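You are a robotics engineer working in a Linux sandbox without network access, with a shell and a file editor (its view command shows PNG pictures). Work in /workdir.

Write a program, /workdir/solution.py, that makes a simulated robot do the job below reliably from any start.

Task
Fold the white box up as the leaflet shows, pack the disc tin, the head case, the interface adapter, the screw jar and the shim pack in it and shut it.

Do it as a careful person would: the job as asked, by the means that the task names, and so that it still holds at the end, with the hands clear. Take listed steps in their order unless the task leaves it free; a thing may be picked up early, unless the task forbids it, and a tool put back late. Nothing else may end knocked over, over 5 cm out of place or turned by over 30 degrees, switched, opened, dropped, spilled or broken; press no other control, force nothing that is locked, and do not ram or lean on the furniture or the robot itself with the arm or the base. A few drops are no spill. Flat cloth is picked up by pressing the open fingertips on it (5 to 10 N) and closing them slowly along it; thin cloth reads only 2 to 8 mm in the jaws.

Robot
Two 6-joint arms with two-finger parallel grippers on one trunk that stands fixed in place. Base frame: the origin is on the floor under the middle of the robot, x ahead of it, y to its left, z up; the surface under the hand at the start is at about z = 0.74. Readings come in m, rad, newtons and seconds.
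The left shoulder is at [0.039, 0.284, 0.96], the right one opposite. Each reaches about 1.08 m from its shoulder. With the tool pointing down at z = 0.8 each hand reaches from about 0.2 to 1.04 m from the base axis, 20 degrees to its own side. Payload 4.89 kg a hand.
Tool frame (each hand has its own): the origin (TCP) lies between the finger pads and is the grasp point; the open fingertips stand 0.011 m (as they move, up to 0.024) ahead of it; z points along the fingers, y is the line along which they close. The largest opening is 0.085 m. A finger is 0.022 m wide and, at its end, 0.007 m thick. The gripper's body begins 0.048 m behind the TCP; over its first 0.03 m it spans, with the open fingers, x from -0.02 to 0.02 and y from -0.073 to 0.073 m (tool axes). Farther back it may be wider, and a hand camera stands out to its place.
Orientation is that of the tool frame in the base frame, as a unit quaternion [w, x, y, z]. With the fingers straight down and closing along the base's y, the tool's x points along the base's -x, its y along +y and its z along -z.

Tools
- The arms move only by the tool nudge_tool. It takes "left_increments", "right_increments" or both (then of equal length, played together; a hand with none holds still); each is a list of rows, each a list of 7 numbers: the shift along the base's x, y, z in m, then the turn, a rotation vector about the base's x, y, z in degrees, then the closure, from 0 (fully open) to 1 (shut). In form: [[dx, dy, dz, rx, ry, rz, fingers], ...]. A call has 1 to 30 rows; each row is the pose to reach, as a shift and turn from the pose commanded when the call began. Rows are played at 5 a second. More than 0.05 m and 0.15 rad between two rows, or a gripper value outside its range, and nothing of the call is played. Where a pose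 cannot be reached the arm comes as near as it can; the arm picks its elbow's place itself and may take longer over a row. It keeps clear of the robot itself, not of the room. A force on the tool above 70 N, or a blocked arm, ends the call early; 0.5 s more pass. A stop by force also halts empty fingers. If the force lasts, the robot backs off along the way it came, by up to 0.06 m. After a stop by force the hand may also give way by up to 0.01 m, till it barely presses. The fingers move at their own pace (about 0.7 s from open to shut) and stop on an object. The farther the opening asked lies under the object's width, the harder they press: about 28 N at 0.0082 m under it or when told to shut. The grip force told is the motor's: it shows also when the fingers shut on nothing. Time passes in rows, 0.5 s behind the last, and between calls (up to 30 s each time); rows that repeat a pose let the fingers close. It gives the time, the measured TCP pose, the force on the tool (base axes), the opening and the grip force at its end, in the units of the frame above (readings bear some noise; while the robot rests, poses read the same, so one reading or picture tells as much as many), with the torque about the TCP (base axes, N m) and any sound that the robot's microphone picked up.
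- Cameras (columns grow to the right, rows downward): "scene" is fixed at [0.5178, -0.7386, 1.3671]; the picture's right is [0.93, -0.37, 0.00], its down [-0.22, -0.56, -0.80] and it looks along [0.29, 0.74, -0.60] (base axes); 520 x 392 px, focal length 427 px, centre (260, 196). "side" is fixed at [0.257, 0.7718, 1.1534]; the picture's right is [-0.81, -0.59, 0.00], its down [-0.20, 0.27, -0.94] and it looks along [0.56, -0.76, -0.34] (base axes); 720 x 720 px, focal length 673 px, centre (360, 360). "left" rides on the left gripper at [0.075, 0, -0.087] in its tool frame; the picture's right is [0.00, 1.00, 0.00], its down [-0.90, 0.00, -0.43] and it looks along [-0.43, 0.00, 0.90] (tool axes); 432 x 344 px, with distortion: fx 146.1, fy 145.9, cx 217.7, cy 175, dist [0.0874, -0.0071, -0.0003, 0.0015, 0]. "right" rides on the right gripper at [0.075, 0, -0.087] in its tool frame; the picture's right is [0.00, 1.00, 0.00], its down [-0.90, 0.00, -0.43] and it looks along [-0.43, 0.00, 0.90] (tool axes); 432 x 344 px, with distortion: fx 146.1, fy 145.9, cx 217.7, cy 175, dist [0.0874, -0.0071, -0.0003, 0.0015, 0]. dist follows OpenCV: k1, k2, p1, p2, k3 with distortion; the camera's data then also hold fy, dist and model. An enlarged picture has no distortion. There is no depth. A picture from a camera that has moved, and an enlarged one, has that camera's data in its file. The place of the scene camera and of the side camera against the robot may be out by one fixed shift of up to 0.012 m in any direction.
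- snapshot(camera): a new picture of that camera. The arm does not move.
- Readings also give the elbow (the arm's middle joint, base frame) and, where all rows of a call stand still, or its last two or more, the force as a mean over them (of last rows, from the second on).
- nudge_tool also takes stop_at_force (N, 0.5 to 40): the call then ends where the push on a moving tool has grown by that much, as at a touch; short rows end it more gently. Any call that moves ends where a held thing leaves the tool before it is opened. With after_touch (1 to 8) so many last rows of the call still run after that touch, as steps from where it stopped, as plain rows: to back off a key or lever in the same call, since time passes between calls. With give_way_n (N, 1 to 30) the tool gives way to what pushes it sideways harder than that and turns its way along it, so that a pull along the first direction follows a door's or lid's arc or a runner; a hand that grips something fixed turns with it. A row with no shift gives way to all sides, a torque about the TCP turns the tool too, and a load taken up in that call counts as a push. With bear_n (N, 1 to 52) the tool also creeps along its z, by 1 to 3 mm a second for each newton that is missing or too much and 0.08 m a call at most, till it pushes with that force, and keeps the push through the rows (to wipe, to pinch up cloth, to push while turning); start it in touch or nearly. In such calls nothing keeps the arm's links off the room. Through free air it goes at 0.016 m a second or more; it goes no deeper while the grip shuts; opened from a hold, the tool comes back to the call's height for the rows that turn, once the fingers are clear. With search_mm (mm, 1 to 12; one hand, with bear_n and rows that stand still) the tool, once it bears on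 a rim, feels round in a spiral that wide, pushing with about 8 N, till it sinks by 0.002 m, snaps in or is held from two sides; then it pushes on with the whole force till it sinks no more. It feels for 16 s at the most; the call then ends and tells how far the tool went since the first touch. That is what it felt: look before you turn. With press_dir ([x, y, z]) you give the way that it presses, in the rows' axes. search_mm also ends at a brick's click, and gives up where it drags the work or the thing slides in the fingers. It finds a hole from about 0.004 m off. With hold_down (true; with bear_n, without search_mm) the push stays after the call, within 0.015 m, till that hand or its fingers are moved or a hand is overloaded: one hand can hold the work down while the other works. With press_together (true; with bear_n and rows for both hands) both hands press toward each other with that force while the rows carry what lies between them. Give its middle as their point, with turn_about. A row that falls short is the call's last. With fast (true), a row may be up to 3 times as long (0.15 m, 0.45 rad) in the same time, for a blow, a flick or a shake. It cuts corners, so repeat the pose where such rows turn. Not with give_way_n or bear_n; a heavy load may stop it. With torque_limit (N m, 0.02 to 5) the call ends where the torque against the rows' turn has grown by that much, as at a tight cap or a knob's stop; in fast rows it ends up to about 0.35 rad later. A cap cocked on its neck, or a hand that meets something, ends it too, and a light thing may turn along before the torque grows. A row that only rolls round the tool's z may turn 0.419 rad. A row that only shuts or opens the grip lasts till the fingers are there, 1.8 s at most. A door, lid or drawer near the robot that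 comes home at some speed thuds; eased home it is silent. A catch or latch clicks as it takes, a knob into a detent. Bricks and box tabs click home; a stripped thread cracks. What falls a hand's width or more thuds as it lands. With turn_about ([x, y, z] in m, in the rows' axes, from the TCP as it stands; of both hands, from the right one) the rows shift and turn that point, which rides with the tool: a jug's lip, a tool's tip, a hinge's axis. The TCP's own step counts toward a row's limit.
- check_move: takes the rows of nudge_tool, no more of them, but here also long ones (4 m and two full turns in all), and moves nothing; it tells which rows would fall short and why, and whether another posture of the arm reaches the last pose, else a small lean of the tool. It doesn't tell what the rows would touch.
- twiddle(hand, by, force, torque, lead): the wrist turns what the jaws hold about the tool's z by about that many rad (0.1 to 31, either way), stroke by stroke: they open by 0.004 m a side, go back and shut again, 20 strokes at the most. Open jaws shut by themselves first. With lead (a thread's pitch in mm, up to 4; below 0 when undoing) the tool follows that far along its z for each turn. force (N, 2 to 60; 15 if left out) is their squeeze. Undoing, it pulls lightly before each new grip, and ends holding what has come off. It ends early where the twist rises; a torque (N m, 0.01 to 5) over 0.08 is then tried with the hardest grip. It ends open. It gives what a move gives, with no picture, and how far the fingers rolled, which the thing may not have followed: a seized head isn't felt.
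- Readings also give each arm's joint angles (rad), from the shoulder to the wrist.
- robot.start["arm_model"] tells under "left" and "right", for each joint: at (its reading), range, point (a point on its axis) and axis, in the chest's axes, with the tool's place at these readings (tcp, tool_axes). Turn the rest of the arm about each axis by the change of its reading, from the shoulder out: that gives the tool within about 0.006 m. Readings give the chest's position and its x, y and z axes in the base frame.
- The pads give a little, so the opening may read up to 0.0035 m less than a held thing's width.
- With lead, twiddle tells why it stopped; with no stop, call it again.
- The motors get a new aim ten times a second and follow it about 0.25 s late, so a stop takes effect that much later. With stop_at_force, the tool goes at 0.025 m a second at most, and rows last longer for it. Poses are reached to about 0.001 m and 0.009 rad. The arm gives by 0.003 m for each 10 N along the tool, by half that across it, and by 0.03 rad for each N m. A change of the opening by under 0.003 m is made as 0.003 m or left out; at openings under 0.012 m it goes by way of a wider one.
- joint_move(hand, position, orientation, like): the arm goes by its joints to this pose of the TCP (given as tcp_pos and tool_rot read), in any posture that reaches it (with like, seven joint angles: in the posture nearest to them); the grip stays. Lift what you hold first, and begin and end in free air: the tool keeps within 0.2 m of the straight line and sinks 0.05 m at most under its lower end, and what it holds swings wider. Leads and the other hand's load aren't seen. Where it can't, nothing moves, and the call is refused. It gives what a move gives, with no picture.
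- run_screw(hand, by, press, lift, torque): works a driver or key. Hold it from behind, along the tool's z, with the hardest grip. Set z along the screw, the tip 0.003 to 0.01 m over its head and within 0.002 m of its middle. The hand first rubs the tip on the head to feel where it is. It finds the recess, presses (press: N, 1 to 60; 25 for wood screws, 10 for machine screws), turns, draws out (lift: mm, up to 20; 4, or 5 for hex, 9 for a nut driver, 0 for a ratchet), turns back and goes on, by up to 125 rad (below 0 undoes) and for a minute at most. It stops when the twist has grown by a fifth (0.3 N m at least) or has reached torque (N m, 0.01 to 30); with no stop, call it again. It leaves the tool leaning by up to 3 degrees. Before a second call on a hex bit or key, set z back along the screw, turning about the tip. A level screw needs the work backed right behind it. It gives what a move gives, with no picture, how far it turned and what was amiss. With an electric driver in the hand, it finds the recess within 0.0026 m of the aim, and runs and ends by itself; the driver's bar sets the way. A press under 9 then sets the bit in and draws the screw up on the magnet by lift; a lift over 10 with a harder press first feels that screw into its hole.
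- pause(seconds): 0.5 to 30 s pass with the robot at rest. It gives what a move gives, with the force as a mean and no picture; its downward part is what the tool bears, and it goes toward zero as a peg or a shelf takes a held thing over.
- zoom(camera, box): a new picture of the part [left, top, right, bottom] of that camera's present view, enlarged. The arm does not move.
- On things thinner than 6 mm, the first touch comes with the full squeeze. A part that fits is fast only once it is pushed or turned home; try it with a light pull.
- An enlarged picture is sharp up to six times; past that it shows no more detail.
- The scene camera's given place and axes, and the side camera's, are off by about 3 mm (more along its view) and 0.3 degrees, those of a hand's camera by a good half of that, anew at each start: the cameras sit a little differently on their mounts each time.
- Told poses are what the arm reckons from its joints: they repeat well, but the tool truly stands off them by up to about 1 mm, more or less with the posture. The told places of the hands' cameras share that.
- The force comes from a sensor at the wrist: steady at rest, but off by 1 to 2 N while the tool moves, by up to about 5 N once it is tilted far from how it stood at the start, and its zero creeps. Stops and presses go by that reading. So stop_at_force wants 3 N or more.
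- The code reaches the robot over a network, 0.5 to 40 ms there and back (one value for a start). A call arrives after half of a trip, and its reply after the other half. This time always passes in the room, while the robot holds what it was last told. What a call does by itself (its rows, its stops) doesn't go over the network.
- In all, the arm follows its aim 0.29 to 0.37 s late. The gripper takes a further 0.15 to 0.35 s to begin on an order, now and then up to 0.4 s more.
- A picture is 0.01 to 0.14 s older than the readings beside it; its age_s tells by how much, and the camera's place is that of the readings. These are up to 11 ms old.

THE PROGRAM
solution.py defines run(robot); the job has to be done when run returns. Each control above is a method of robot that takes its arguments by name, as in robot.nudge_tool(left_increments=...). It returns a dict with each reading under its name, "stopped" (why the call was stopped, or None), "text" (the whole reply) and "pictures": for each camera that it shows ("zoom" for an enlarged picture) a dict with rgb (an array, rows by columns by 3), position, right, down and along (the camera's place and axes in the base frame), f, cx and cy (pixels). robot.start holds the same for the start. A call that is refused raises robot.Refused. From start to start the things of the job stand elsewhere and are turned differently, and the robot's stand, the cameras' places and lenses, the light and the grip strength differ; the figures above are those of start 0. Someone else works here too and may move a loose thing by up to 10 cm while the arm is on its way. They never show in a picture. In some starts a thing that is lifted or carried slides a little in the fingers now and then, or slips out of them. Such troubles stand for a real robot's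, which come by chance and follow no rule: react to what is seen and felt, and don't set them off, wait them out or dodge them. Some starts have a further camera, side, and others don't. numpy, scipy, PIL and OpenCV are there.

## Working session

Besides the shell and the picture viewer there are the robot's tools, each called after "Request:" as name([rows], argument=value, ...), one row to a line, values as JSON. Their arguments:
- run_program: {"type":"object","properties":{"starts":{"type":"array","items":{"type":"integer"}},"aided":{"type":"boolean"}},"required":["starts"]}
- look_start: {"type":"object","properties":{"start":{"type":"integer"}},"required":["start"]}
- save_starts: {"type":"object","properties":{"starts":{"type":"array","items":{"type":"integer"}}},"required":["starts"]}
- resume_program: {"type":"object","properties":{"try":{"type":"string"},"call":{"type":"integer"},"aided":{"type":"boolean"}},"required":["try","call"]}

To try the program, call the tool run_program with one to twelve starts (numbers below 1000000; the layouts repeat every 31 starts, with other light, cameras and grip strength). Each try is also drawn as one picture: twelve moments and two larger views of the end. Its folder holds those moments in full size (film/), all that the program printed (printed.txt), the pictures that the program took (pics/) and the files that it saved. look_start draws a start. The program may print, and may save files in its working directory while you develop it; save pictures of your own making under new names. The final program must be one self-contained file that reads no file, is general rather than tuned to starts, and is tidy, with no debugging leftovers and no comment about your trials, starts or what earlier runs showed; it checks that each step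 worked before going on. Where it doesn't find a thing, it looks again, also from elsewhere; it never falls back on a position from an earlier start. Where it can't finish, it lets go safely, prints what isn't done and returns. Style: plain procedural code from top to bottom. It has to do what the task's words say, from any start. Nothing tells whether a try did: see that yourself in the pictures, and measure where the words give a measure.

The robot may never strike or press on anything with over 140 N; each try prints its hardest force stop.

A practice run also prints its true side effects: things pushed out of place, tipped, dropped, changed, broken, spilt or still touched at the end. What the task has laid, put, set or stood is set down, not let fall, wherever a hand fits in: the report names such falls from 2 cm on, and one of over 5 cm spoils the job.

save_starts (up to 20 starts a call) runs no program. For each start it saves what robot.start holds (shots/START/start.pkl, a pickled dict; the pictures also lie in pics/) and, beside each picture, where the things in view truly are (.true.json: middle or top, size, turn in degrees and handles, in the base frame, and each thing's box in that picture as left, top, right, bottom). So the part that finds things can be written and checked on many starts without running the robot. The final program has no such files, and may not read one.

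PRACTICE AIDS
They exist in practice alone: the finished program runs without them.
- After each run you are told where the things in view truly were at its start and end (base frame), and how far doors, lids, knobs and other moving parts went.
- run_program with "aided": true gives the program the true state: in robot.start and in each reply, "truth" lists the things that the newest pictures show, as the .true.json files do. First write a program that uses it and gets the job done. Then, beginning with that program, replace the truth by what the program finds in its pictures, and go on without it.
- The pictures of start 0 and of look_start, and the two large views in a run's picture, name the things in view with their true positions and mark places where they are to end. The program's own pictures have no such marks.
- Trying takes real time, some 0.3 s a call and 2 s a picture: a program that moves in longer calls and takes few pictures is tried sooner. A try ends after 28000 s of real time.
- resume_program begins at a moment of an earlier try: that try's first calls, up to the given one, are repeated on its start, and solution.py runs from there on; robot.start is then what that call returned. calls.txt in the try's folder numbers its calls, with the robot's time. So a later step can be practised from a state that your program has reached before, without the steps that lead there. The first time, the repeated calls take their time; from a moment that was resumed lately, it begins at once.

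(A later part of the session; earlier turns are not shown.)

```bash
cd /workdir && cat src/d_fold.py
```

```text
# ---------------------------------------------------------------- helpers for folding

HOLD_POSE = {F: lean(-90, 20), B: lean(90, 20)}
OVER_FRONT_WALL = lean(-90, 36)
CREEP_S = 7


def view_from_above(hand, y, spots=(-70, 70), roll=0, height=320):
    """Pictures across the box at some y, from above that place."""
    play({hand: flight(hand, *at((-10, y, height), turn(UP, roll) @ DOWN, LENS))})
    return look(hand, [spot(x, y, 0) for x in spots], 125)


def calibrate():
    """Look at the flat blank with each wrist rolled three ways, to learn how the cameras sit on the hands."""
    views = []
    for hand, y in ((F, -80), (B, 200)):
        park(-hand)
        for roll in (80, -80, 0):
            views += view_from_above(hand, y, roll=roll)
    found = fit_box(views, FRONT_EDGES + SIDE_EDGES + LID_EDGES, calibrate=True)
    show('calibrated %s %s %s %.2f'%(S.box,S.mount['left'],S.mount['right'],np.median(abs(S.fit[0]))))  #D
    return found


def relocate(hand, y, edges, height=3):
    """Find the box anew by some of its edges. Returns the views, or None if it does not show there."""
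    before = S.box
    for shift in (0, 25 * hand):
        views = view_from_above(hand, y + shift)
        for reach in (10, 25):
            if fit_box(views, edges, reach, height):
                show('relocated %s %d'%(S.box,len(S.fit[0])))  #D
                return views
            set_box(*before)
    return None


def look_at_lid():
    return require(relocate(B, 170, LID_EDGES), 'the box was lost from sight')


def look_at_front():
    return require(relocate(F, -130, FRONT_EDGES + LID_EDGES), 'the box was lost from sight')


def look_into_box():
    park(B)
    return require(relocate(F, -25, OPEN_RIM, 50), 'the box was lost from sight')


def hold(hand, P, R=None):
    """Press the box's floor on the bench with shut fingers, and keep pressing."""
    R = HOLD_POSE[hand] if R is None else R
    play({hand: [at(P + z * UP, R, lower_tip(R), SHUT) for z in (70, 22)]})
    play({hand: [at(P + UP, R, lower_tip(R))]}, step=6)
    play({hand: [jaws(None)] * 4}, bear_n=25, hold_down=True, press_dir=[0, 0, -1])
    show('held',hand)  #D
    require(force(hand)[2] > 12, 'the box could not be held down')


def front(degrees):
    return rise(-Y, degrees)


def back(degrees):
    return rise(Y, degrees)


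def on_lid(wall, lid, along, inward=0, x=0):
    """A point of the lid, with the back wall and the lid raised to these angles from the bench."""
    return np.array([x, 76.5, 1.5]) + 48 * back(wall) + along * back(lid) + inward * back(lid + 90)


def pushing(P, R, direction):
    """The waypoint at which shut fingertips, pushing in a direction, touch a panel at P."""
    P = P - direction * (max(TIP_CORNERS @ R.T @ direction) - 24 * R[:, 2] @ direction)
    P[2] = max(P[2], 5 + 24 * R[2, 2] - min(TIP_CORNERS @ R[2]))
    return at(P, R, width=SHUT)


def finger_at(P, R, width, which):
    """The waypoint that puts the inner edge of one fingertip (-1 or 1 along the tool's y) on P."""
    return at(P, R, (0, which * width / 2, tip_length(width)), width)


# ---------------------------------------------------------------- leaflet step 2: the side walls

def side_arc(outward, R, angles):
    """Shut fingertips that swing a side wall through some angles."""
    points = []
    for angle in angles:
        n = rise(outward, angle + 90)
        stand_off = 1.5 + max(TIP_CORNERS @ R.T @ n) - R @ upper_tip(R) @ n
        points.append(at(86.5 * outward + [0, 30, 1.5] + 36 * rise(outward, angle) - stand_off * n, R, upper_tip(R)))
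    return points


def crease_side(outward, R, start):
    """Fold a side wall far over and keep it there, so that it springs back to about upright."""
    play({B: side_arc(outward, R, np.linspace(start, 152, int((152 - start) / 8) + 2))}, step=10)
    wait(CREEP_S)
    show('side',B)  #D
    play({B: side_arc(outward, R, np.linspace(146, 60, 7)) + [at(130 * outward + [0, 30, 100], R, upper_tip(R))]})


def fold_far_side():
    """Tip the blank up by its overhang, so that a finger gets under the far side."""
    R, tipper = slant(55, 53), HOLD_POSE[F]
    play({F: flight(F, *at([-105, 0, 90], tipper, lower_tip(tipper), SHUT)),
          B: flight(B, *at([140, 30, 110], R, upper_tip(R), SHUT))})
    play({F: [at([-105, 0, 12], tipper, lower_tip(tipper))], B: [at([142, 30, 60], R, upper_tip(R))]})
    play({F: [at([-105, 0, -12], tipper, lower_tip(tipper))]}, step=5)
    show('seesaw',F)  #D
    play({B: [at([140, 30, 25], R, upper_tip(R)), at([118, 30, 20], R, upper_tip(R))]}, step=15)
    play({F: [at([-105, 0, 20], tipper, lower_tip(tipper))]}, step=8)
    hold(F, np.array([10, -40, 3]))
    set_box(*(S.box + [-3.5, 0, 0.7]))
    crease_side(X, R, 35)


def fold_near_side():
    R = slant(140, 48, -1)
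    play({B: flight(B, *at([-145, 30, 70], R, upper_tip(R), SHUT)) + [at([-145, 30, -16], R, upper_tip(R))]})
    crease_side(-X, R, -22)


def side_stands(views, sx):
    return shows_brown(views, (94 * sx, 45, 48), (94 * sx, 70, 48), 10)


def fold_sides():
    for _ in range(3):
        prepare()
        S.tag='cal'  #D
        if calibrate():
            S.tag='sides'  #D
            fold_far_side()
            views = relocate(B, 170, LID_EDGES)
            if views and side_stands(views, 1):
                break
    else:
        raise Failed('the far side wall did not fold up')
    for _ in range(2):
        fold_near_side()
        if side_stands(look_at_lid(), -1):
            return
    raise Failed('the near side wall did not fold up')


# ---------------------------------------------------------------- leaflet step 3: the ears

def fold_ear(hand, sx, over, seconds):
    """Push the ear at the hand's end of a side wall round, low down, where the wall does not give way."""
    start, up_wall, inward = slant(hand * (90 - 45 * sx), 35, sx), rise(sx * X, 82), rise(sx * X, 172)

    def way(angle, lift=0):
        a = np.radians(angle)
        along, n = hand * Y * np.cos(a) + inward * np.sin(a), inward * np.cos(a) - hand * Y * np.sin(a)
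        P = np.array([sx * 86.5, hand * 73.2, 1.5 + lift]) + 10 * up_wall + 40 * along - 1.5 * n
        return pushing(P, blend(start, DOWN, np.clip((angle - 20) / 70, 0, 1)), n)

    play({hand: flight(hand, *way(-35, 75), height=100) + [way(-35)]})
    play({hand: [way(angle) for angle in np.r_[-20:50:10, 52:over:12, over]]}, step=12)
    wait(seconds)
    show('ear',hand)  #D
    play({hand: [way(angle) for angle in (125, 100, 75, 55)] + [way(55, 70)]}, step=30)


def fold_ears(hand, over, seconds):
    left = [-hand, hand]
    for _ in range(2):
        for sx in left:
            fold_ear(hand, sx, over, seconds)
        views = look_at_lid() if hand == B else look_at_front()
        left = [sx for sx in left if not shows_brown(views, (52 * sx, 73 * hand, 46), (76 * sx, 73 * hand, 46), 11)]
        if not left:
            return
    raise Failed('an ear did not fold in')


def hold_with_back_hand():
    P = np.array([20, 48, 3])
    play({B: flight(B, *at(P + 100 * UP, HOLD_POSE[B], width=SHUT), height=130)})
    hold(B, P)


def change_holder():
    """Let B hold the box, to free F for the front."""
    hold_with_back_hand()
    play({F: [shifted(F, 80 * UP)]})
    look_at_front()


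# ---------------------------------------------------------------- leaflet steps 4 and 5: the double front wall

def crease_front_wall():
    """Take the front strip from the side, where it overhangs; raise the wall and curl the inner wall over it."""
    def way(wall, curl, out=0, width=None):
        along, n = front(wall + curl), front(wall + curl + 90)
        P = np.array([-65 - out, -76.7, 1.5]) + 48 * front(wall) + 6.8 * front(wall + curl - min(13, curl / 2)) + 26 * along
        return at(P, orient(X - 0.36 * along - 0.47 * max(0, 1 - (wall + curl) / 85) * n, -along), width=width)

    def through(corners, count=4):
        return [way(*angles) for a, b in zip(corners, corners[1:]) for angles in np.linspace(a, b, count + 1)[1:]]

    p, R, width = way(0, 0, 40, 27)
    play({F: [at([-100, -160, 200], DOWN, width=width), (p + 70 * UP, R, None), (p, R, None), way(0, 0)]})
    show('fork',F)  #D
    play({F: through([(0, 0), (88, 0)], 12)}, step=12)
    play({F: [way(88, 0, width=SHUT)] * 3})
    show('gripped',F)  #D
    gripped = 0.8 < opening(F) < 8
    if gripped:
        play({F: through([(88, 0), (94, 35)], 5) + through([(94, 35), (70, 52), (45, 78), (20, 112), (8, 140)])}, step=12)
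        wait(5)
        show('creased',F)  #D
        play({F: through([(8, 140), (30, 88)], 6)}, step=12)
    last = (30, 88) if gripped else (88, 0)
    play({F: [way(*last, width=30)] * 3 + [way(*last, 55)]})
    show('let go',F)  #D
    require(gripped, 'the front wall could not be gripped')


def close_front_wall():
    """Raise the front wall with one finger and roll the inner wall down behind it with the other."""
    def way(y, z, tilt, width):
        return finger_at([0, y, z], turn(X, tilt) @ DOWN, width, -1)

    def vee(curl):
        inner = (np.array([0, -76.7, 49.5]) + 6.8 * front(90 + min(curl, 90))
                 + np.interp(curl, [100, 125, 140], [23, 28, 38]) * front(90 + curl)
                 + np.interp(curl, [64, 90, 120, 135], [-1.5, 2.5, 2.5, 0]) * front(180 + curl))
        outer = np.array([0, -76.7, np.interp(curl, [64, 90, 120, 140], [34, 31, 28, 19])])
        span = inner - outer
        return way(*outer[1:], np.degrees(np.arctan2(span[2], span[1])), np.linalg.norm(span))

    play({F: [shifted(F, 80 * UP, OPEN), way(-150, 60, 40, OPEN), way(-135, 14, 40, OPEN)]})
    raising = [way(*(np.array([0, -76.7, 1.5]) + 33 * front(a) - 0.5 * front(a + 90))[1:], np.interp(a, [54, 87], [40, 52]), OPEN)
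               for a in (30, 42, 54, 64, 72, 80, 86)]
    play({F: raising + [way(-79, 34, 52, width) for width in range(80, 44, -5)] + [vee(60)]}, step=8)
    show('nested',F)  #D
    for curls in ((66, 72, 78, 84, 90), (97, 104, 111, 118), (124, 129), (133, 137, 140)):
        play({F: [vee(curl) for curl in curls]}, step=6)
        show('close %d'%curls[-1],F)  #D
    play({F: [way(-78.5, z, 0, 33) for z in (15, 10, 5.5)]}, step=6)
    show('low',F,B)  #D
    play({B: [shifted(B, 30 * Y + 90 * UP)]})
    for widths in ((29, 26), (22, 19), (16, 13), (10, 6)):
        play({F: [way(min(-78.5, -73.3 - width / 2), np.interp(width, [10, 28], [8.5, 5.5]), 0, width)
                  for width in widths]}, step=6)
    play({F: [jaws(SHUT)] * 3})
    show('pinched',F)  #D


def pinch_front_wall():
    """Keep pinching while the creases give way. If the grip is too weak, hold the box and pull as well."""
    for _ in range(5):
        if opening(F) > 11:
            wait(2)
    if opening(F) > 11:
        hold_with_back_hand()
        for _ in range(4):
            if opening(F) > 11:
                play({F: [shifted(F, -2 * Y)] * 8})
        play({B: [shifted(B, 30 * Y + 90 * UP)]})
    show('pinch end',F)  #D
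    pinched = 6 < opening(F) < 21
    play({F: [jaws(34 if pinched else OPEN)] * 3 + [shifted(F, 80 * UP), shifted(F, 130 * UP - 100 * Y)]})
    require(pinched, 'the inner wall did not roll over')


def lock_tabs():
    """Squeeze the foot of the double wall between both hands till its two tabs click into their slots."""
    inner, outer = lean(90, 15), lean(-90, 35)

    def both(x, y_inner, y_outer, lift=0):
        return {B: [at([x, y_inner, 11 + lift], inner, upper_tip(inner), SHUT)],
                F: [at([x, y_outer, 15 + lift], outer, upper_tip(outer), SHUT)]}

    for x in (0, 30, -30):
        if S.clicks >= 2:
            break
        look_at_lid()
        play({hand: flight(hand, *points[0], height=130) for hand, points in both(x, -20, -100, 70).items()})
        play(both(x, -20, -92))
        play(both(x, -54, -81), step=10)
        idle = force(B)[1] - force(F)[1]
        for step in range(8):
            play(both(x, -60 - 3 * step, min(-79 + 1.3 * step, -73)), step=2)
            show('squeeze %d'%S.clicks,F,B)  #D
            if force(B)[1] - force(F)[1] - idle > (40 if S.clicks >= 2 else 66):
                break
        play(both(x, -50, -92))
        play(both(x, -40, -120, 90))
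    require(S.clicks, 'the tabs did not click into their slots')


def press_tabs_home():
    look_at_lid()
    play({F: flight(F, *at([0, -73.3, 62], DOWN, width=SHUT), height=130)})
    play({F: [at([0, -73.3, 52], DOWN)]}, step=3)
    play({F: [jaws(None)] * 12}, bear_n=20, press_dir=[0, 0, -1])
    show('wall top',F)  #D
    height = pose(F)[0][2] - TIP[2]
    play({F: [shifted(F, 40 * UP)]})
    require(45 < height < 54, 'the front wall does not stand as it should')


# ---------------------------------------------------------------- leaflet steps 6 and 7: back wall, lid, flap, wings

LID_REST = 51, 100


def lid_way(lid, out=0):
    """Shut fingertips under the lid when it is raised to an angle; they come from its overhanging wing."""
    R = lean(np.interp(lid, [30, 100], [112, 90]), np.interp(lid, [55, 100, 170], [60, 58, 25]))
    P = on_lid(min(lid - np.clip(lid / 3, 0, 8), 90), lid, np.interp(lid, [0, 40, 120], [108, 100, 125]),
               -np.interp(lid, [0, 30, 100], [29, 14, 10]), np.interp(lid, [85, 115], [-100, 0]))
    return at(P + out * np.array([-0.8, 0.6, 0]), R, width=SHUT)


def get_under_lid():
    p, R, _ = lid_way(-2, 42)
    play({B: [(p + 140 * UP, R, SHUT), (p, R, None), lid_way(-1)]})


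def hold_over_front_wall():
    P = np.array([0, -14, 3])
    play({F: flight(F, *at(P + 90 * UP, OVER_FRONT_WALL, width=SHUT), height=130)})
    hold(F, P, OVER_FRONT_WALL)


def leave_over_front_wall():
    p, R = pose(F)
    play({F: [(p - 100 * R[:, 2], None, None), at([0, -190, 130], OVER_FRONT_WALL)]})


def tuck_flap(lid_pose):
    """B lowers the lid; F turns the flap in so that it passes behind the front wall. Returns whether it did."""
    R = lean(-90, 50)

    def finger(y, z=70):
        return at([0, y, z], R, upper_tip(R), SHUT)

    play({F: [finger(-130, 100), finger(-85)]})
    play({B: [lid_pose(lid) for lid in (154, 158, 161)]}, step=12)
    show('flap above',B)  #D
    play({F: [finger(-63.5)]}, step=6)
    show('flap in',F)  #D
    blocked = play({B: [lid_pose(166.5)]}, step=5, stop_at_force=15)
    show('flap down',F,B)  #D
    play({F: [finger(-90, 75), finger(-160, 130)]})
    return not blocked


def raise_back_wall():
    get_under_lid()
    play({B: [lid_way(lid) for lid in range(4, 89, 4)]}, step=20)
    show('plate up',B)  #D
    play({B: [lid_way(lid) for lid in range(80, 19, -10)] + [lid_way(20, 60)]}, step=30)
    show('plate rest',B)  #D


def crease_flap():
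    """Take the flap from above, bend it up, and press it flat on the lid with the bench behind it."""
    def way(lid, flap, out=0, width=None):
        return at(on_lid(lid, lid, 143.1) + (22 + out) * back(lid + flap), orient(-back(lid + flap), -X), width=width)

    def press(flap, width, lift=0):
        P = on_lid(0, 0, 143.1) + np.interp(flap, [108, 150], [24, 31]) * back(flap) - 1.5 * back(flap + 90)
        P[2] = max(P[2], 6.5)
        tilt = min(18, np.degrees(np.arcsin((P[2] - 6.5) / 70)))
        return finger_at(P + lift * UP, turn(X, tilt) @ DOWN, width, 1)

    play({B: [shifted(B, 80 * (Y + UP), OPEN), way(32, 0, 60), way(32, 0)]})
    play({B: [way(32, 0, width=SHUT)] * 3})
    show('flap grip',B)  #D
    require(0.8 < opening(B) < 8, 'the flap could not be gripped')
    play({B: [way(np.interp(flap, [0, 90], [32, 0.3]), flap) for flap in np.linspace(0, 108, 19)]}, step=15)
    show('flap up',B)  #D
    play({B: [press(108, width) for width in range(10, 65, 6)]})
    play({B: [press(flap, 64) for flap in range(112, 167, 6)]})
    wait(CREEP_S)
    show('flap pressed',B)  #D
    play({B: [press(flap, 64) for flap in range(156, 99, -14)] + [press(100, 64, 110)]})
    require(shows_brown(view_from_above(B, 200, [0]), (-30, 292, 0), (30, 292, 0), 2), 'the flap did not stay bent')
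    show('flap rest')  #D


def crease_lid():
    """Swing the lid down on the box once, so that back wall and lid stay up afterwards."""
    get_under_lid()
    play({B: [lid_way(lid) for lid in (*range(4, 123, 4), 122)]}, step=20)
    show('lid up',B)  #D
    leave_over_front_wall()
    play({B: [lid_way(lid) for lid in range(126, 155, 4)]}, step=20)
    if tuck_flap(lambda lid: lid_way(lid + 2)):
        play({B: [lid_way(lid) for lid in range(170, 179, 2)]}, step=20)
    wait(CREEP_S)
    show('lid down',B)  #D
    p, R, _ = lid_way(100)
    play({B: [lid_way(lid) for lid in range(164, 99, -8)] + [(p + S.axes @ [0, 120, -20], None, None)]}, step=20)
    views = view_from_above(B, 200, [0])
    require(shows_brown(views, (-30, 150, 0), (30, 150, 0), 2), 'the lid did not stay up')


def crease_wing(sx):
    """Take a wing loosely from above and turn it in."""
    def way(angle, width=None, lift=0):
        along = sx * X * np.cos(np.radians(angle)) + back(LID_REST[1] + 90) * np.sin(np.radians(angle))
        return at(on_lid(*LID_REST, 98 + lift, 0, sx * 82.2) + 31 * along, orient(-back(LID_REST[1]), -sx * along), width=width)

    play({B: flight(B, *way(0, 60, 80), height=270) + [way(0)]})
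    play({B: [way(0, width=SHUT)] * 3})
    show('wing grip',B)  #D
    require(0.8 < opening(B) < 8, 'a wing could not be gripped')
    play({B: [way(0, 8.5)] * 3 + [way(angle) for angle in np.linspace(0, 84, 11)]})
    wait(3)
    show('wing',B)  #D
    play({B: [way(angle) for angle in np.linspace(84, 48, 5)] + [way(48, 21)] * 2 + [way(48, None, 80)]})
    show('wing rest',B)  #D


def fold_box():
    fold_sides()
    S.tag='ears'  #D
    fold_ears(B, 168, 5)
    change_holder()
    fold_ears(F, 152, 3)
    S.tag='front'; S.hide=('back','ear','side')  #D
    S.clicks = 0
    crease_front_wall()
    close_front_wall()
    pinch_front_wall()
    lock_tabs()
    press_tabs_home()
    S.tag='lid'; S.hide=('front','side','inner','top','ear')  #D
    hold_over_front_wall()
    raise_back_wall()
    crease_flap()
    crease_lid()
    S.tag='walls'  #D
    look_into_box()
    hold_over_front_wall()
    for sx in (-1, 1):
        crease_wing(sx)
    park(B)
    leave_over_front_wall()
    S.folded = True
```

Request:
run_program(starts=[1,0,14,2,7,30], aided=true)

```text
start 1: the program ran to its end; ended at 700 s after 418 calls; force stops 0; side effects: none; picture: runs/042_start1/film.png
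truly, at the start (base frame, m): white box middle [0.762, -0.059, 0.741], turned -4.0 degrees; disc tin middle [0.851, 0.344, 0.748], turned -104.0 degrees; white box inside top [0.762, -0.057, 0.743], turned -4.0 degrees; head case middle [0.949, 0.269, 0.749], turned 97.0 degrees; interface adapter middle [0.648, -0.348, 0.748], turned -95.0 degrees; screw jar middle [0.916, -0.324, 0.75], turned 75.0 degrees; shim pack middle [0.614, -0.242, 0.748], turned 46.0 degrees; white box inner wall middle [0.752, -0.214, 0.741], turned to 0.0 degrees (shut 90.0, open 0.0); white box wall top middle [0.754, -0.187, 0.741], turned to -0.0 degrees (shut 90.0, open 0.0); white box front wall middle [0.755, -0.16, 0.741], turned to -0.0 degrees (shut 90.0, open 0.0); white box left front ear middle [0.645, -0.154, 0.741], turned to -0.0 degrees (shut 90.0, open 0.0); white box right front ear middle [0.866, -0.169, 0.741], turned to -0.0 degrees (shut 90.0, open 0.0); white box left lid wing middle [0.676, 0.146, 0.741], turned to 0.0 degrees (shut 90.0, open 0.0); white box left back ear middle [0.659, 0.048, 0.741], turned to 0.0 degrees (shut 90.0, open 0.0); white box left side middle [0.652, -0.052, 0.741], turned to 0.0 degrees (shut 90.0, open 0.0); white box lid middle [0.775, 0.137, 0.741], turned to 0.0 degrees (shut 90.0, open 0.0)
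truly, at the end (base frame, m): white box middle [0.699, -0.01, 0.741], turned -2.0 degrees; disc tin middle [0.664, -0.033, 0.751], turned -12.0 degrees; white box inside top [0.699, -0.008, 0.743], turned -2.0 degrees; head case middle [0.737, -0.043, 0.752], turned 178.0 degrees; interface adapter middle [0.747, 0.012, 0.751], turned -91.0 degrees; screw jar middle [0.654, 0.018, 0.753], turned 157.0 degrees; shim pack middle [0.701, 0.017, 0.751], turned 89.0 degrees; white box left front ear middle [0.639, -0.081, 0.766], turned to 89.6 degrees (shut 90.0, open 0.0); white box wall top middle [0.696, -0.083, 0.79], turned to 89.6 degrees (shut 90.0, open 0.0); white box front wall middle [0.696, -0.087, 0.766], turned to 89.4 degrees (shut 90.0, open 0.0); white box left back ear middle [0.641, 0.062, 0.766], turned to 96.7 degrees (shut 90.0, open 0.0); white box inner wall middle [0.697, -0.079, 0.766], turned to 89.6 degrees (shut 90.0, open 0.0); white box lid flap middle [0.697, -0.073, 0.765], turned to 97.3 degrees (shut 90.0, open 0.0); white box back wall middle [0.701, 0.066, 0.766], turned to 90.7 degrees (shut 90.0, open 0.0); white box right front ear middle [0.754, -0.085, 0.766], turned to 89.6 degrees (shut 90.0, open 0.0)
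truly, parts that move: white box inner wall turns from 90 (shut) to 0 (open) degrees: 0 at the start, -0.5 to 109 on the way, 89.6 at the end; white box wall top turns from 90 (shut) to 0 (open) degrees: -0 at the start, -0 to 118.4 on the way, 89.6 at the end; white box front wall turns from 90 (shut) to 0 (open) degrees: -0 at the start, -0 to 91.1 on the way, 89.4 at the end; white box left front ear turns from 90 (shut) to 0 (open) degrees: -0 at the start, -3.6 to 147.2 on the way, 89.6 at the end; white box right front ear turns from 90 (shut) to 0 (open) degrees: -0 at the start, -5.1 to 146.2 on the way, 89.6 at the end; white box left lid wing turns from 90 (shut) to 0 (open) degrees: 0 at the start, -7.1 to 93.2 on the way, 87.8 at the end; white box left back ear turns from 90 (shut) to 0 (open) degrees: 0 at the start, -3.6 to 166.2 on the way, 96.7 at the end; white box left side turns from 90 (shut) to 0 (open) degrees: 0 at the start, 0 to 136.2 on the way, 89.9 at the end

start 0: the program ran to its end; ended at 542 s after 327 calls; force stops 0; side effects: screw jar was let fall 2 cm into its place; picture: runs/042_start0/film.png
truly, at the start (base frame, m): white box middle [0.765, 0.023, 0.741], turned -164.0 degrees; disc tin middle [0.812, 0.448, 0.748], turned -85.0 degrees; white box inside top [0.766, 0.022, 0.743], turned -164.0 degrees; head case middle [0.923, 0.224, 0.749], turned 177.0 degrees; interface adapter middle [0.912, -0.346, 0.748], turned 39.0 degrees; screw jar middle [0.638, -0.291, 0.75], turned -105.0 degrees; shim pack middle [0.779, -0.392, 0.748], turned 102.0 degrees; white box inner wall middle [0.722, 0.172, 0.741], turned to 0.0 degrees (shut 90.0, open 0.0); white box right front ear middle [0.631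, 0.091, 0.741], turned to -0.0 degrees (shut 90.0, open 0.0); white box wall top middle [0.73, 0.147, 0.741], turned to -0.0 degrees (shut 90.0, open 0.0); white box front wall middle [0.737, 0.12, 0.741], turned to -0.0 degrees (shut 90.0, open 0.0); white box right side middle [0.659, -0.007, 0.741], turned to 0.0 degrees (shut 90.0, open 0.0); white box left front ear middle [0.843, 0.153, 0.741], turned to -0.0 degrees (shut 90.0, open 0.0); white box right lid wing middle [0.725, -0.196, 0.741], turned to 0.0 degrees (shut 90.0, open 0.0); white box left side middle [0.872, 0.054, 0.741], turned to 0.0 degrees (shut 90.0, open 0.0); white box right back ear middle [0.687, -0.104, 0.741], turned to 0.0 degrees (shut 90.0, open 0.0)
truly, at the end (base frame, m): white box middle [0.637, -0.016, 0.741], turned 178.0 degrees; disc tin middle [0.812, 0.448, 0.748], turned -85.0 degrees; white box inside top [0.637, -0.018, 0.743], turned 178.0 degrees; head case middle [0.923, 0.224, 0.749], turned 177.0 degrees; interface adapter middle [0.912, -0.346, 0.748], turned 39.0 degrees; screw jar middle [0.752, -0.07, 0.75], turned 153.0 degrees; shim pack middle [0.779, -0.392, 0.748], turned 102.0 degrees; white box lid middle [0.634, -0.11, 0.849], turned to 49.2 degrees (shut 90.0, open 0.0); white box right lid wing middle [0.539, -0.095, 0.85], turned to 39.1 degrees (shut 90.0, open 0.0); white box lid flap middle [0.635, -0.079, 0.914], turned to 97.0 degrees (shut 90.0, open 0.0); white box left lid wing middle [0.731, -0.101, 0.85], turned to 38.3 degrees (shut 90.0, open 0.0); white box back wall middle [0.634, -0.108, 0.76], turned to 50.9 degrees (shut 90.0, open 0.0); white box right back ear middle [0.575, -0.085, 0.766], turned to 95.0 degrees (shut 90.0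, open 0.0); white box wall top middle [0.639, 0.058, 0.789], turned to 90.7 degrees (shut 90.0, open 0.0); white box left back ear middle [0.695, -0.087, 0.766], turned to 97.3 degrees (shut 90.0, open 0.0); white box right front ear middle [0.582, 0.059, 0.766], turned to 89.6 degrees (shut 90.0, open 0.0)
truly, parts that move: white box inner wall turns from 90 (shut) to 0 (open) degrees: 0 at the start, 0 to 109.2 on the way, 88.5 at the end; white box right front ear turns from 90 (shut) to 0 (open) degrees: -0 at the start, -6.9 to 145.5 on the way, 89.6 at the end; white box wall top turns from 90 (shut) to 0 (open) degrees: -0 at the start, -0 to 130 on the way, 90.7 at the end; white box front wall turns from 90 (shut) to 0 (open) degrees: -0 at the start, -0 to 90.1 on the way, 89.4 at the end; white box right side turns from 90 (shut) to 0 (open) degrees: 0 at the start, 0 to 137.8 on the way, 89.2 at the end; white box left front ear turns from 90 (shut) to 0 (open) degrees: -0 at the start, -3.8 to 147.2 on the way, 89.6 at the end; white box right lid wing turns from 90 (shut) to 0 (open) degrees: 0 at the start, -7 to 71.3 on the way, 39.1 at the end; white box left side turns from 90 (shut) to 0 (open) degrees: 0 at the start, 0 to 136.3 on the way, 89.7 at the end
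Stopped: the screw jar cannot be reached. Not done: pack the screw jar, pack the shim pack, pack the interface adapter, pack the disc tin, pack the head case, shut the box.

start 14: the program ran to its end; ended at 760 s after 428 calls; force stops 0; side effects: none; picture: runs/042_start14/film.png
truly, at the start (base frame, m): white box middle [0.809, -0.04, 0.741], turned 1.0 degrees; disc tin middle [0.789, 0.373, 0.748], turned -34.0 degrees; white box inside top [0.809, -0.038, 0.743], turned 1.0 degrees; head case middle [1.079, 0.225, 0.749], turned 159.0 degrees; interface adapter middle [0.678, -0.301, 0.748], turned 153.0 degrees; screw jar middle [0.636, -0.204, 0.75], turned 128.0 degrees; shim pack middle [0.629, -0.119, 0.748], turned 124.0 degrees; white box left lid wing middle [0.704, 0.157, 0.741], turned to 0.0 degrees (shut 90.0, open 0.0); white box left back ear middle [0.696, 0.058, 0.741], turned to 0.0 degrees (shut 90.0, open 0.0); white box left front ear middle [0.701, -0.144, 0.741], turned to -0.0 degrees (shut 90.0, open 0.0); white box lid middle [0.805, 0.157, 0.741], turned to 0.0 degrees (shut 90.0, open 0.0); white box lid flap middle [0.802, 0.248, 0.741], turned to 0.0 degrees (shut 90.0, open 0.0); white box inner wall middle [0.812, -0.195, 0.741], turned to 0.0 degrees (shut 90.0, open 0.0); white box wall top middle [0.812, -0.168, 0.741], turned to -0.0 degrees (shut 90.0, open 0.0); white box front wall middle [0.811, -0.14, 0.741], turned to -0.0 degrees (shut 90.0, open 0.0); white box left side middle [0.698, -0.042, 0.741], turned to 0.0 degrees (shut 90.0, open 0.0)
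truly, at the end (base frame, m): white box middle [0.701, 0.0, 0.741], turned 2.0 degrees; disc tin middle [0.666, -0.023, 0.751], turned 61.0 degrees; white box inside top [0.701, 0.001, 0.743], turned 2.0 degrees; head case middle [0.74, -0.029, 0.752], turned 1.0 degrees; interface adapter middle [0.748, 0.026, 0.751], turned -88.0 degrees; screw jar middle [0.655, 0.027, 0.753], turned -168.0 degrees; shim pack middle [0.701, 0.028, 0.751], turned -88.0 degrees; white box left front ear middle [0.646, -0.075, 0.765], turned to 89.6 degrees (shut 90.0, open 0.0); white box wall top middle [0.703, -0.074, 0.789], turned to 90.6 degrees (shut 90.0, open 0.0); white box left back ear middle [0.64, 0.068, 0.765], turned to 96.3 degrees (shut 90.0, open 0.0); white box back wall middle [0.699, 0.076, 0.766], turned to 90.6 degrees (shut 90.0, open 0.0); white box front wall middle [0.703, -0.077, 0.766], turned to 89.4 degrees (shut 90.0, open 0.0); white box inner wall middle [0.703, -0.07, 0.766], turned to 88.6 degrees (shut 90.0, open 0.0); white box lid flap middle [0.703, -0.064, 0.763], turned to 96.7 degrees (shut 90.0, open 0.0); white box right back ear middle [0.759, 0.072, 0.766], turned to 94.1 degrees (shut 90.0, open 0.0)
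truly, parts that move: white box left lid wing turns from 90 (shut) to 0 (open) degrees: 0 at the start, -7.5 to 92 on the way, 87.8 at the end; white box left back ear turns from 90 (shut) to 0 (open) degrees: 0 at the start, -5.1 to 164.8 on the way, 96.3 at the end; white box left front ear turns from 90 (shut) to 0 (open) degrees: -0 at the start, -5.1 to 147.8 on the way, 89.6 at the end; white box lid turns from 90 (shut) to 0 (open) degrees: 0 at the start, -1.3 to 92.1 on the way, 92.1 at the end; white box lid flap turns from 90 (shut) to 0 (open) degrees: 0 at the start, -0.1 to 163.4 on the way, 96.7 at the end; white box inner wall turns from 90 (shut) to 0 (open) degrees: 0 at the start, -0.7 to 108.5 on the way, 88.6 at the end; white box wall top turns from 90 (shut) to 0 (open) degrees: -0 at the start, -0 to 130.3 on the way, 90.6 at the end; white box front wall turns from 90 (shut) to 0 (open) degrees: -0 at the start, -0 to 91.2 on the way, 89.4 at the end

start 2: the program ran to its end; ended at 713 s after 412 calls; force stops 0; side effects: none; picture: runs/042_start2/film.png
truly, at the start (base frame, m): white box middle [0.814, -0.032, 0.741], turned 11.0 degrees; disc tin middle [0.944, 0.458, 0.748], turned -34.0 degrees; white box inside top [0.814, -0.03, 0.743], turned 11.0 degrees; head case middle [0.847, 0.373, 0.749], turned -40.0 degrees; interface adapter middle [0.727, -0.248, 0.748], turned -129.0 degrees; screw jar middle [0.638, -0.214, 0.75], turned 103.0 degrees; shim pack middle [0.687, -0.37, 0.748], turned 154.0 degrees; white box left front ear middle [0.726, -0.154, 0.741], turned to -0.0 degrees (shut 90.0, open 0.0); white box left side middle [0.705, -0.053, 0.741], turned to 0.0 degrees (shut 90.0,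 open 0.0); white box inner wall middle [0.844, -0.184, 0.741], turned to 0.0 degrees (shut 90.0, open 0.0); white box wall top middle [0.839, -0.157, 0.741], turned to -0.0 degrees (shut 90.0, open 0.0); white box front wall middle [0.834, -0.131, 0.741], turned to -0.0 degrees (shut 90.0, open 0.0); white box left back ear middle [0.686, 0.045, 0.741], turned to 0.0 degrees (shut 90.0, open 0.0)
truly, at the end (base frame, m): white box middle [0.704, 0.0, 0.741], turned 4.0 degrees; disc tin middle [0.672, -0.028, 0.751], turned 50.0 degrees; white box inside top [0.704, 0.002, 0.743], turned 4.0 degrees; head case middle [0.744, -0.03, 0.752], turned 2.0 degrees; interface adapter middle [0.751, 0.026, 0.751], turned -86.0 degrees; screw jar middle [0.659, 0.024, 0.753], turned 173.0 degrees; shim pack middle [0.704, 0.028, 0.751], turned -85.0 degrees; white box left front ear middle [0.652, -0.077, 0.765], turned to 89.6 degrees (shut 90.0, open 0.0); white box left back ear middle [0.64, 0.067, 0.765], turned to 96.0 degrees (shut 90.0, open 0.0); white box wall top middle [0.709, -0.073, 0.789], turned to 92.4 degrees (shut 90.0, open 0.0); white box back wall middle [0.699, 0.077, 0.766], turned to 90.7 degrees (shut 90.0, open 0.0); white box front wall middle [0.709, -0.076, 0.766], turned to 89.4 degrees (shut 90.0, open 0.0); white box inner wall middle [0.709, -0.069, 0.766], turned to 86.8 degrees (shut 90.0, open 0.0); white box lid flap middle [0.708, -0.063, 0.763], turned to 96.7 degrees (shut 90.0, open 0.0); white box right back ear middle [0.759, 0.075, 0.766], turned to 96.0 degrees (shut 90.0, open 0.0)
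truly, parts that move: white box left front ear turns from 90 (shut) to 0 (open) degrees: -0 at the start, -5.5 to 146.5 on the way, 89.6 at the end; white box left side turns from 90 (shut) to 0 (open) degrees: 0 at the start, -0.3 to 137.2 on the way, 90.2 at the end; white box inner wall turns from 90 (shut) to 0 (open) degrees: 0 at the start, -0.2 to 108.4 on the way, 86.8 at the end; white box wall top turns from 90 (shut) to 0 (open) degrees: -0 at the start, -0 to 129.6 on the way, 92.4 at the end; white box front wall turns from 90 (shut) to 0 (open) degrees: -0 at the start, -0.3 to 90.7 on the way, 89.4 at the end; white box left back ear turns from 90 (shut) to 0 (open) degrees: 0 at the start, -5.5 to 164.3 on the way, 96 at the end; white box lid flap turns from 90 (shut) to 0 (open) degrees: 0 at the start, 0 to 163.3 on the way, 96.7 at the end; white box lid turns from 90 (shut) to 0 (open) degrees: 0 at the start, -1.5 to 92.1 on the way, 92.1 at the end

start 7: the program ran to its end; ended at 351 s after 213 calls; force stops 0; side effects: none; picture: runs/042_start7/film.png
truly, at the start (base frame, m): white box middle [0.761, -0.034, 0.741], turned -18.0 degrees; disc tin middle [0.665, 0.295, 0.748], turned -49.0 degrees; white box inside top [0.761, -0.033, 0.743], turned -18.0 degrees; head case middle [0.779, 0.381, 0.749], turned -67.0 degrees; interface adapter middle [1.087, -0.282, 0.748], turned 140.0 degrees; screw jar middle [0.975, -0.293, 0.75], turned -61.0 degrees; shim pack middle [0.744, -0.317, 0.748], turned -111.0 degrees; white box left lid wing middle [0.726, 0.186, 0.741], turned to 0.0 degrees (shut 90.0, open 0.0); white box left back ear middle [0.686, 0.095, 0.741], turned to 0.0 degrees (shut 90.0,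 open 0.0); white box inner wall middle [0.713, -0.182, 0.741], turned to 0.0 degrees (shut 90.0, open 0.0); white box lid flap middle [0.848, 0.239, 0.741], turned to 0.0 degrees (shut 90.0, open 0.0); white box lid middle [0.821, 0.153, 0.741], turned to 0.0 degrees (shut 90.0, open 0.0); white box wall top middle [0.722, -0.156, 0.741], turned to -0.0 degrees (shut 90.0, open 0.0); white box left front ear middle [0.624, -0.098, 0.741], turned to -0.0 degrees (shut 90.0, open 0.0); white box front wall middle [0.73, -0.13, 0.741], turned to -0.0 degrees (shut 90.0, open 0.0); white box back wall middle [0.791, 0.062, 0.741], turned to -0.0 degrees (shut 90.0, open 0.0)
truly, at the end (base frame, m): white box middle [0.638, -0.011, 0.741], turned 1.0 degrees; disc tin middle [0.685, 0.392, 0.748], turned -38.0 degrees; white box inside top [0.638, -0.009, 0.743], turned 1.0 degrees; head case middle [0.779, 0.381, 0.749], turned -67.0 degrees; interface adapter middle [1.087, -0.282, 0.748], turned 140.0 degrees; screw jar middle [0.975, -0.293, 0.75], turned -61.0 degrees; shim pack middle [0.744, -0.317, 0.748], turned -111.0 degrees; white box lid flap middle [0.634, 0.277, 0.742], turned to 0.2 degrees (shut 90.0, open 0.0); white box left lid wing middle [0.535, 0.187, 0.742], turned to 0.2 degrees (shut 90.0, open 0.0); white box lid middle [0.636, 0.186, 0.741], turned to -0.0 degrees (shut 90.0, open 0.0); white box wall top middle [0.64, -0.116, 0.781], turned to 73.9 degrees (shut 90.0, open 0.0); white box inner wall middle [0.64, -0.097, 0.801], turned to 11.1 degrees (shut 90.0, open 0.0); white box right lid wing middle [0.736, 0.19, 0.742], turned to 0.0 degrees (shut 90.0, open 0.0); white box left front ear middle [0.578, -0.088, 0.77], turned to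 84.1 degrees (shut 90.0, open 0.0); white box front wall middle [0.64, -0.103, 0.76], turned to 50.5 degrees (shut 90.0, open 0.0); white box back wall middle [0.637, 0.09, 0.741], turned to 0.0 degrees (shut 90.0, open 0.0)
truly, parts that move: white box left lid wing turns from 90 (shut) to 0 (open) degrees: 0 at the start, 0 to 0.2 on the way, 0.2 at the end; white box left back ear turns from 90 (shut) to 0 (open) degrees: 0 at the start, -5.5 to 164.2 on the way, 95.8 at the end; white box inner wall turns from 90 (shut) to 0 (open) degrees: 0 at the start, -1 to 29.4 on the way, 11.1 at the end; white box lid flap turns from 90 (shut) to 0 (open) degrees: 0 at the start, 0 to 0.2 on the way, 0.2 at the end; white box lid turns from 90 (shut) to 0 (open) degrees: 0 at the start, -0.1 to 0.3 on the way, -0 at the end; white box wall top turns from 90 (shut) to 0 (open) degrees: -0 at the start, -0 to 126.6 on the way, 73.9 at the end; white box left front ear turns from 90 (shut) to 0 (open) degrees: -0 at the start, -5.5 to 147.8 on the way, 84.1 at the end; white box front wall turns from 90 (shut) to 0 (open) degrees: -0 at the start, -0 to 91.6 on the way, 50.5 at the end
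Stopped: the inner wall did not roll over. Not done: fold the box, pack the screw jar, pack the shim pack, pack the interface adapter, pack the disc tin, pack the head case, shut the box.

start 30: the program ran to its end; ended at 540 s after 323 calls; force stops 0; side effects: screw jar was let fall 3 cm into its place; picture: runs/042_start30/film.png
truly, at the start (base frame, m): white box middle [0.764, -0.063, 0.741], turned 151.0 degrees; disc tin middle [0.806, 0.284, 0.748], turned -18.0 degrees; white box inside top [0.763, -0.064, 0.743], turned 151.0 degrees; head case middle [0.945, 0.385, 0.749], turned 106.0 degrees; interface adapter middle [0.692, -0.41, 0.748], turned 177.0 degrees; screw jar middle [0.764, -0.405, 0.75], turned 140.0 degrees; shim pack middle [0.875, -0.229, 0.748], turned -1.0 degrees; white box right front ear middle [0.717, 0.081, 0.741], turned to -0.0 degrees (shut 90.0, open 0.0); white box right side middle [0.667, -0.009, 0.741], turned to 0.0 degrees (shut 90.0, open 0.0); white box inner wall middle [0.839, 0.073, 0.741], turned to 0.0 degrees (shut 90.0, open 0.0); white box wall top middle [0.826, 0.049, 0.741], turned to -0.0 degrees (shut 90.0, open 0.0); white box front wall middle [0.813, 0.025, 0.741], turned to -0.0 degrees (shut 90.0, open 0.0); white box right lid wing middle [0.579, -0.188, 0.741], turned to 0.0 degrees (shut 90.0, open 0.0); white box lid flap middle [0.624, -0.314, 0.741], turned to 0.0 degrees (shut 90.0, open 0.0); white box lid middle [0.668, -0.234, 0.741], turned to 0.0 degrees (shut 90.0, open 0.0); white box right back ear middle [0.618, -0.097, 0.741], turned to 0.0 degrees (shut 90.0, open 0.0)
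truly, at the end (base frame, m): white box middle [0.637, -0.015, 0.741], turned 178.0 degrees; disc tin middle [0.806, 0.284, 0.748], turned -18.0 degrees; white box inside top [0.637, -0.016, 0.743], turned 178.0 degrees; head case middle [0.945, 0.385, 0.749], turned 106.0 degrees; interface adapter middle [0.692, -0.41, 0.748], turned 177.0 degrees; screw jar middle [0.752, -0.071, 0.75], turned 47.0 degrees; shim pack middle [0.842, -0.352, 0.748], turned 0.0 degrees; white box lid middle [0.635, -0.109, 0.849], turned to 49.3 degrees (shut 90.0, open 0.0); white box right lid wing middle [0.539, -0.094, 0.85], turned to 39.0 degrees (shut 90.0, open 0.0); white box lid flap middle [0.635, -0.078, 0.913], turned to 98.5 degrees (shut 90.0, open 0.0); white box left lid wing middle [0.731, -0.1, 0.85], turned to 38.1 degrees (shut 90.0, open 0.0); white box back wall middle [0.635, -0.106, 0.76], turned to 50.8 degrees (shut 90.0, open 0.0); white box right back ear middle [0.575, -0.083, 0.766], turned to 96.4 degrees (shut 90.0, open 0.0); white box wall top middle [0.64, 0.059, 0.79], turned to 90.3 degrees (shut 90.0, open 0.0); white box right front ear middle [0.582, 0.061, 0.766], turned to 89.6 degrees (shut 90.0, open 0.0); white box left back ear middle [0.695, -0.087, 0.765], turned to 95.3 degrees (shut 90.0, open 0.0)
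truly, parts that move: white box right front ear turns from 90 (shut) to 0 (open) degrees: -0 at the start, -4.7 to 144.6 on the way, 89.6 at the end; white box right side turns from 90 (shut) to 0 (open) degrees: 0 at the start, -0.1 to 136.8 on the way, 89.2 at the end; white box inner wall turns from 90 (shut) to 0 (open) degrees: 0 at the start, 0 to 108.1 on the way, 88.9 at the end; white box wall top turns from 90 (shut) to 0 (open) degrees: -0 at the start, -0.1 to 130.9 on the way, 90.3 at the end; white box front wall turns from 90 (shut) to 0 (open) degrees: -0 at the start, -0 to 89.9 on the way, 89.4 at the end; white box right lid wing turns from 90 (shut) to 0 (open) degrees: 0 at the start, -7.2 to 70.9 on the way, 39 at the end; white box lid flap turns from 90 (shut) to 0 (open) degrees: 0 at the start, -0.2 to 165.2 on the way, 98.5 at the end; white box lid turns from 90 (shut) to 0 (open) degrees: 0 at the start, -1.4 to 84.1 on the way, 49.3 at the end
Stopped: the screw jar cannot be reached. Not done: pack the screw jar, pack the shim pack, pack the interface adapter, pack the disc tin, pack the head case, shut the box.
```

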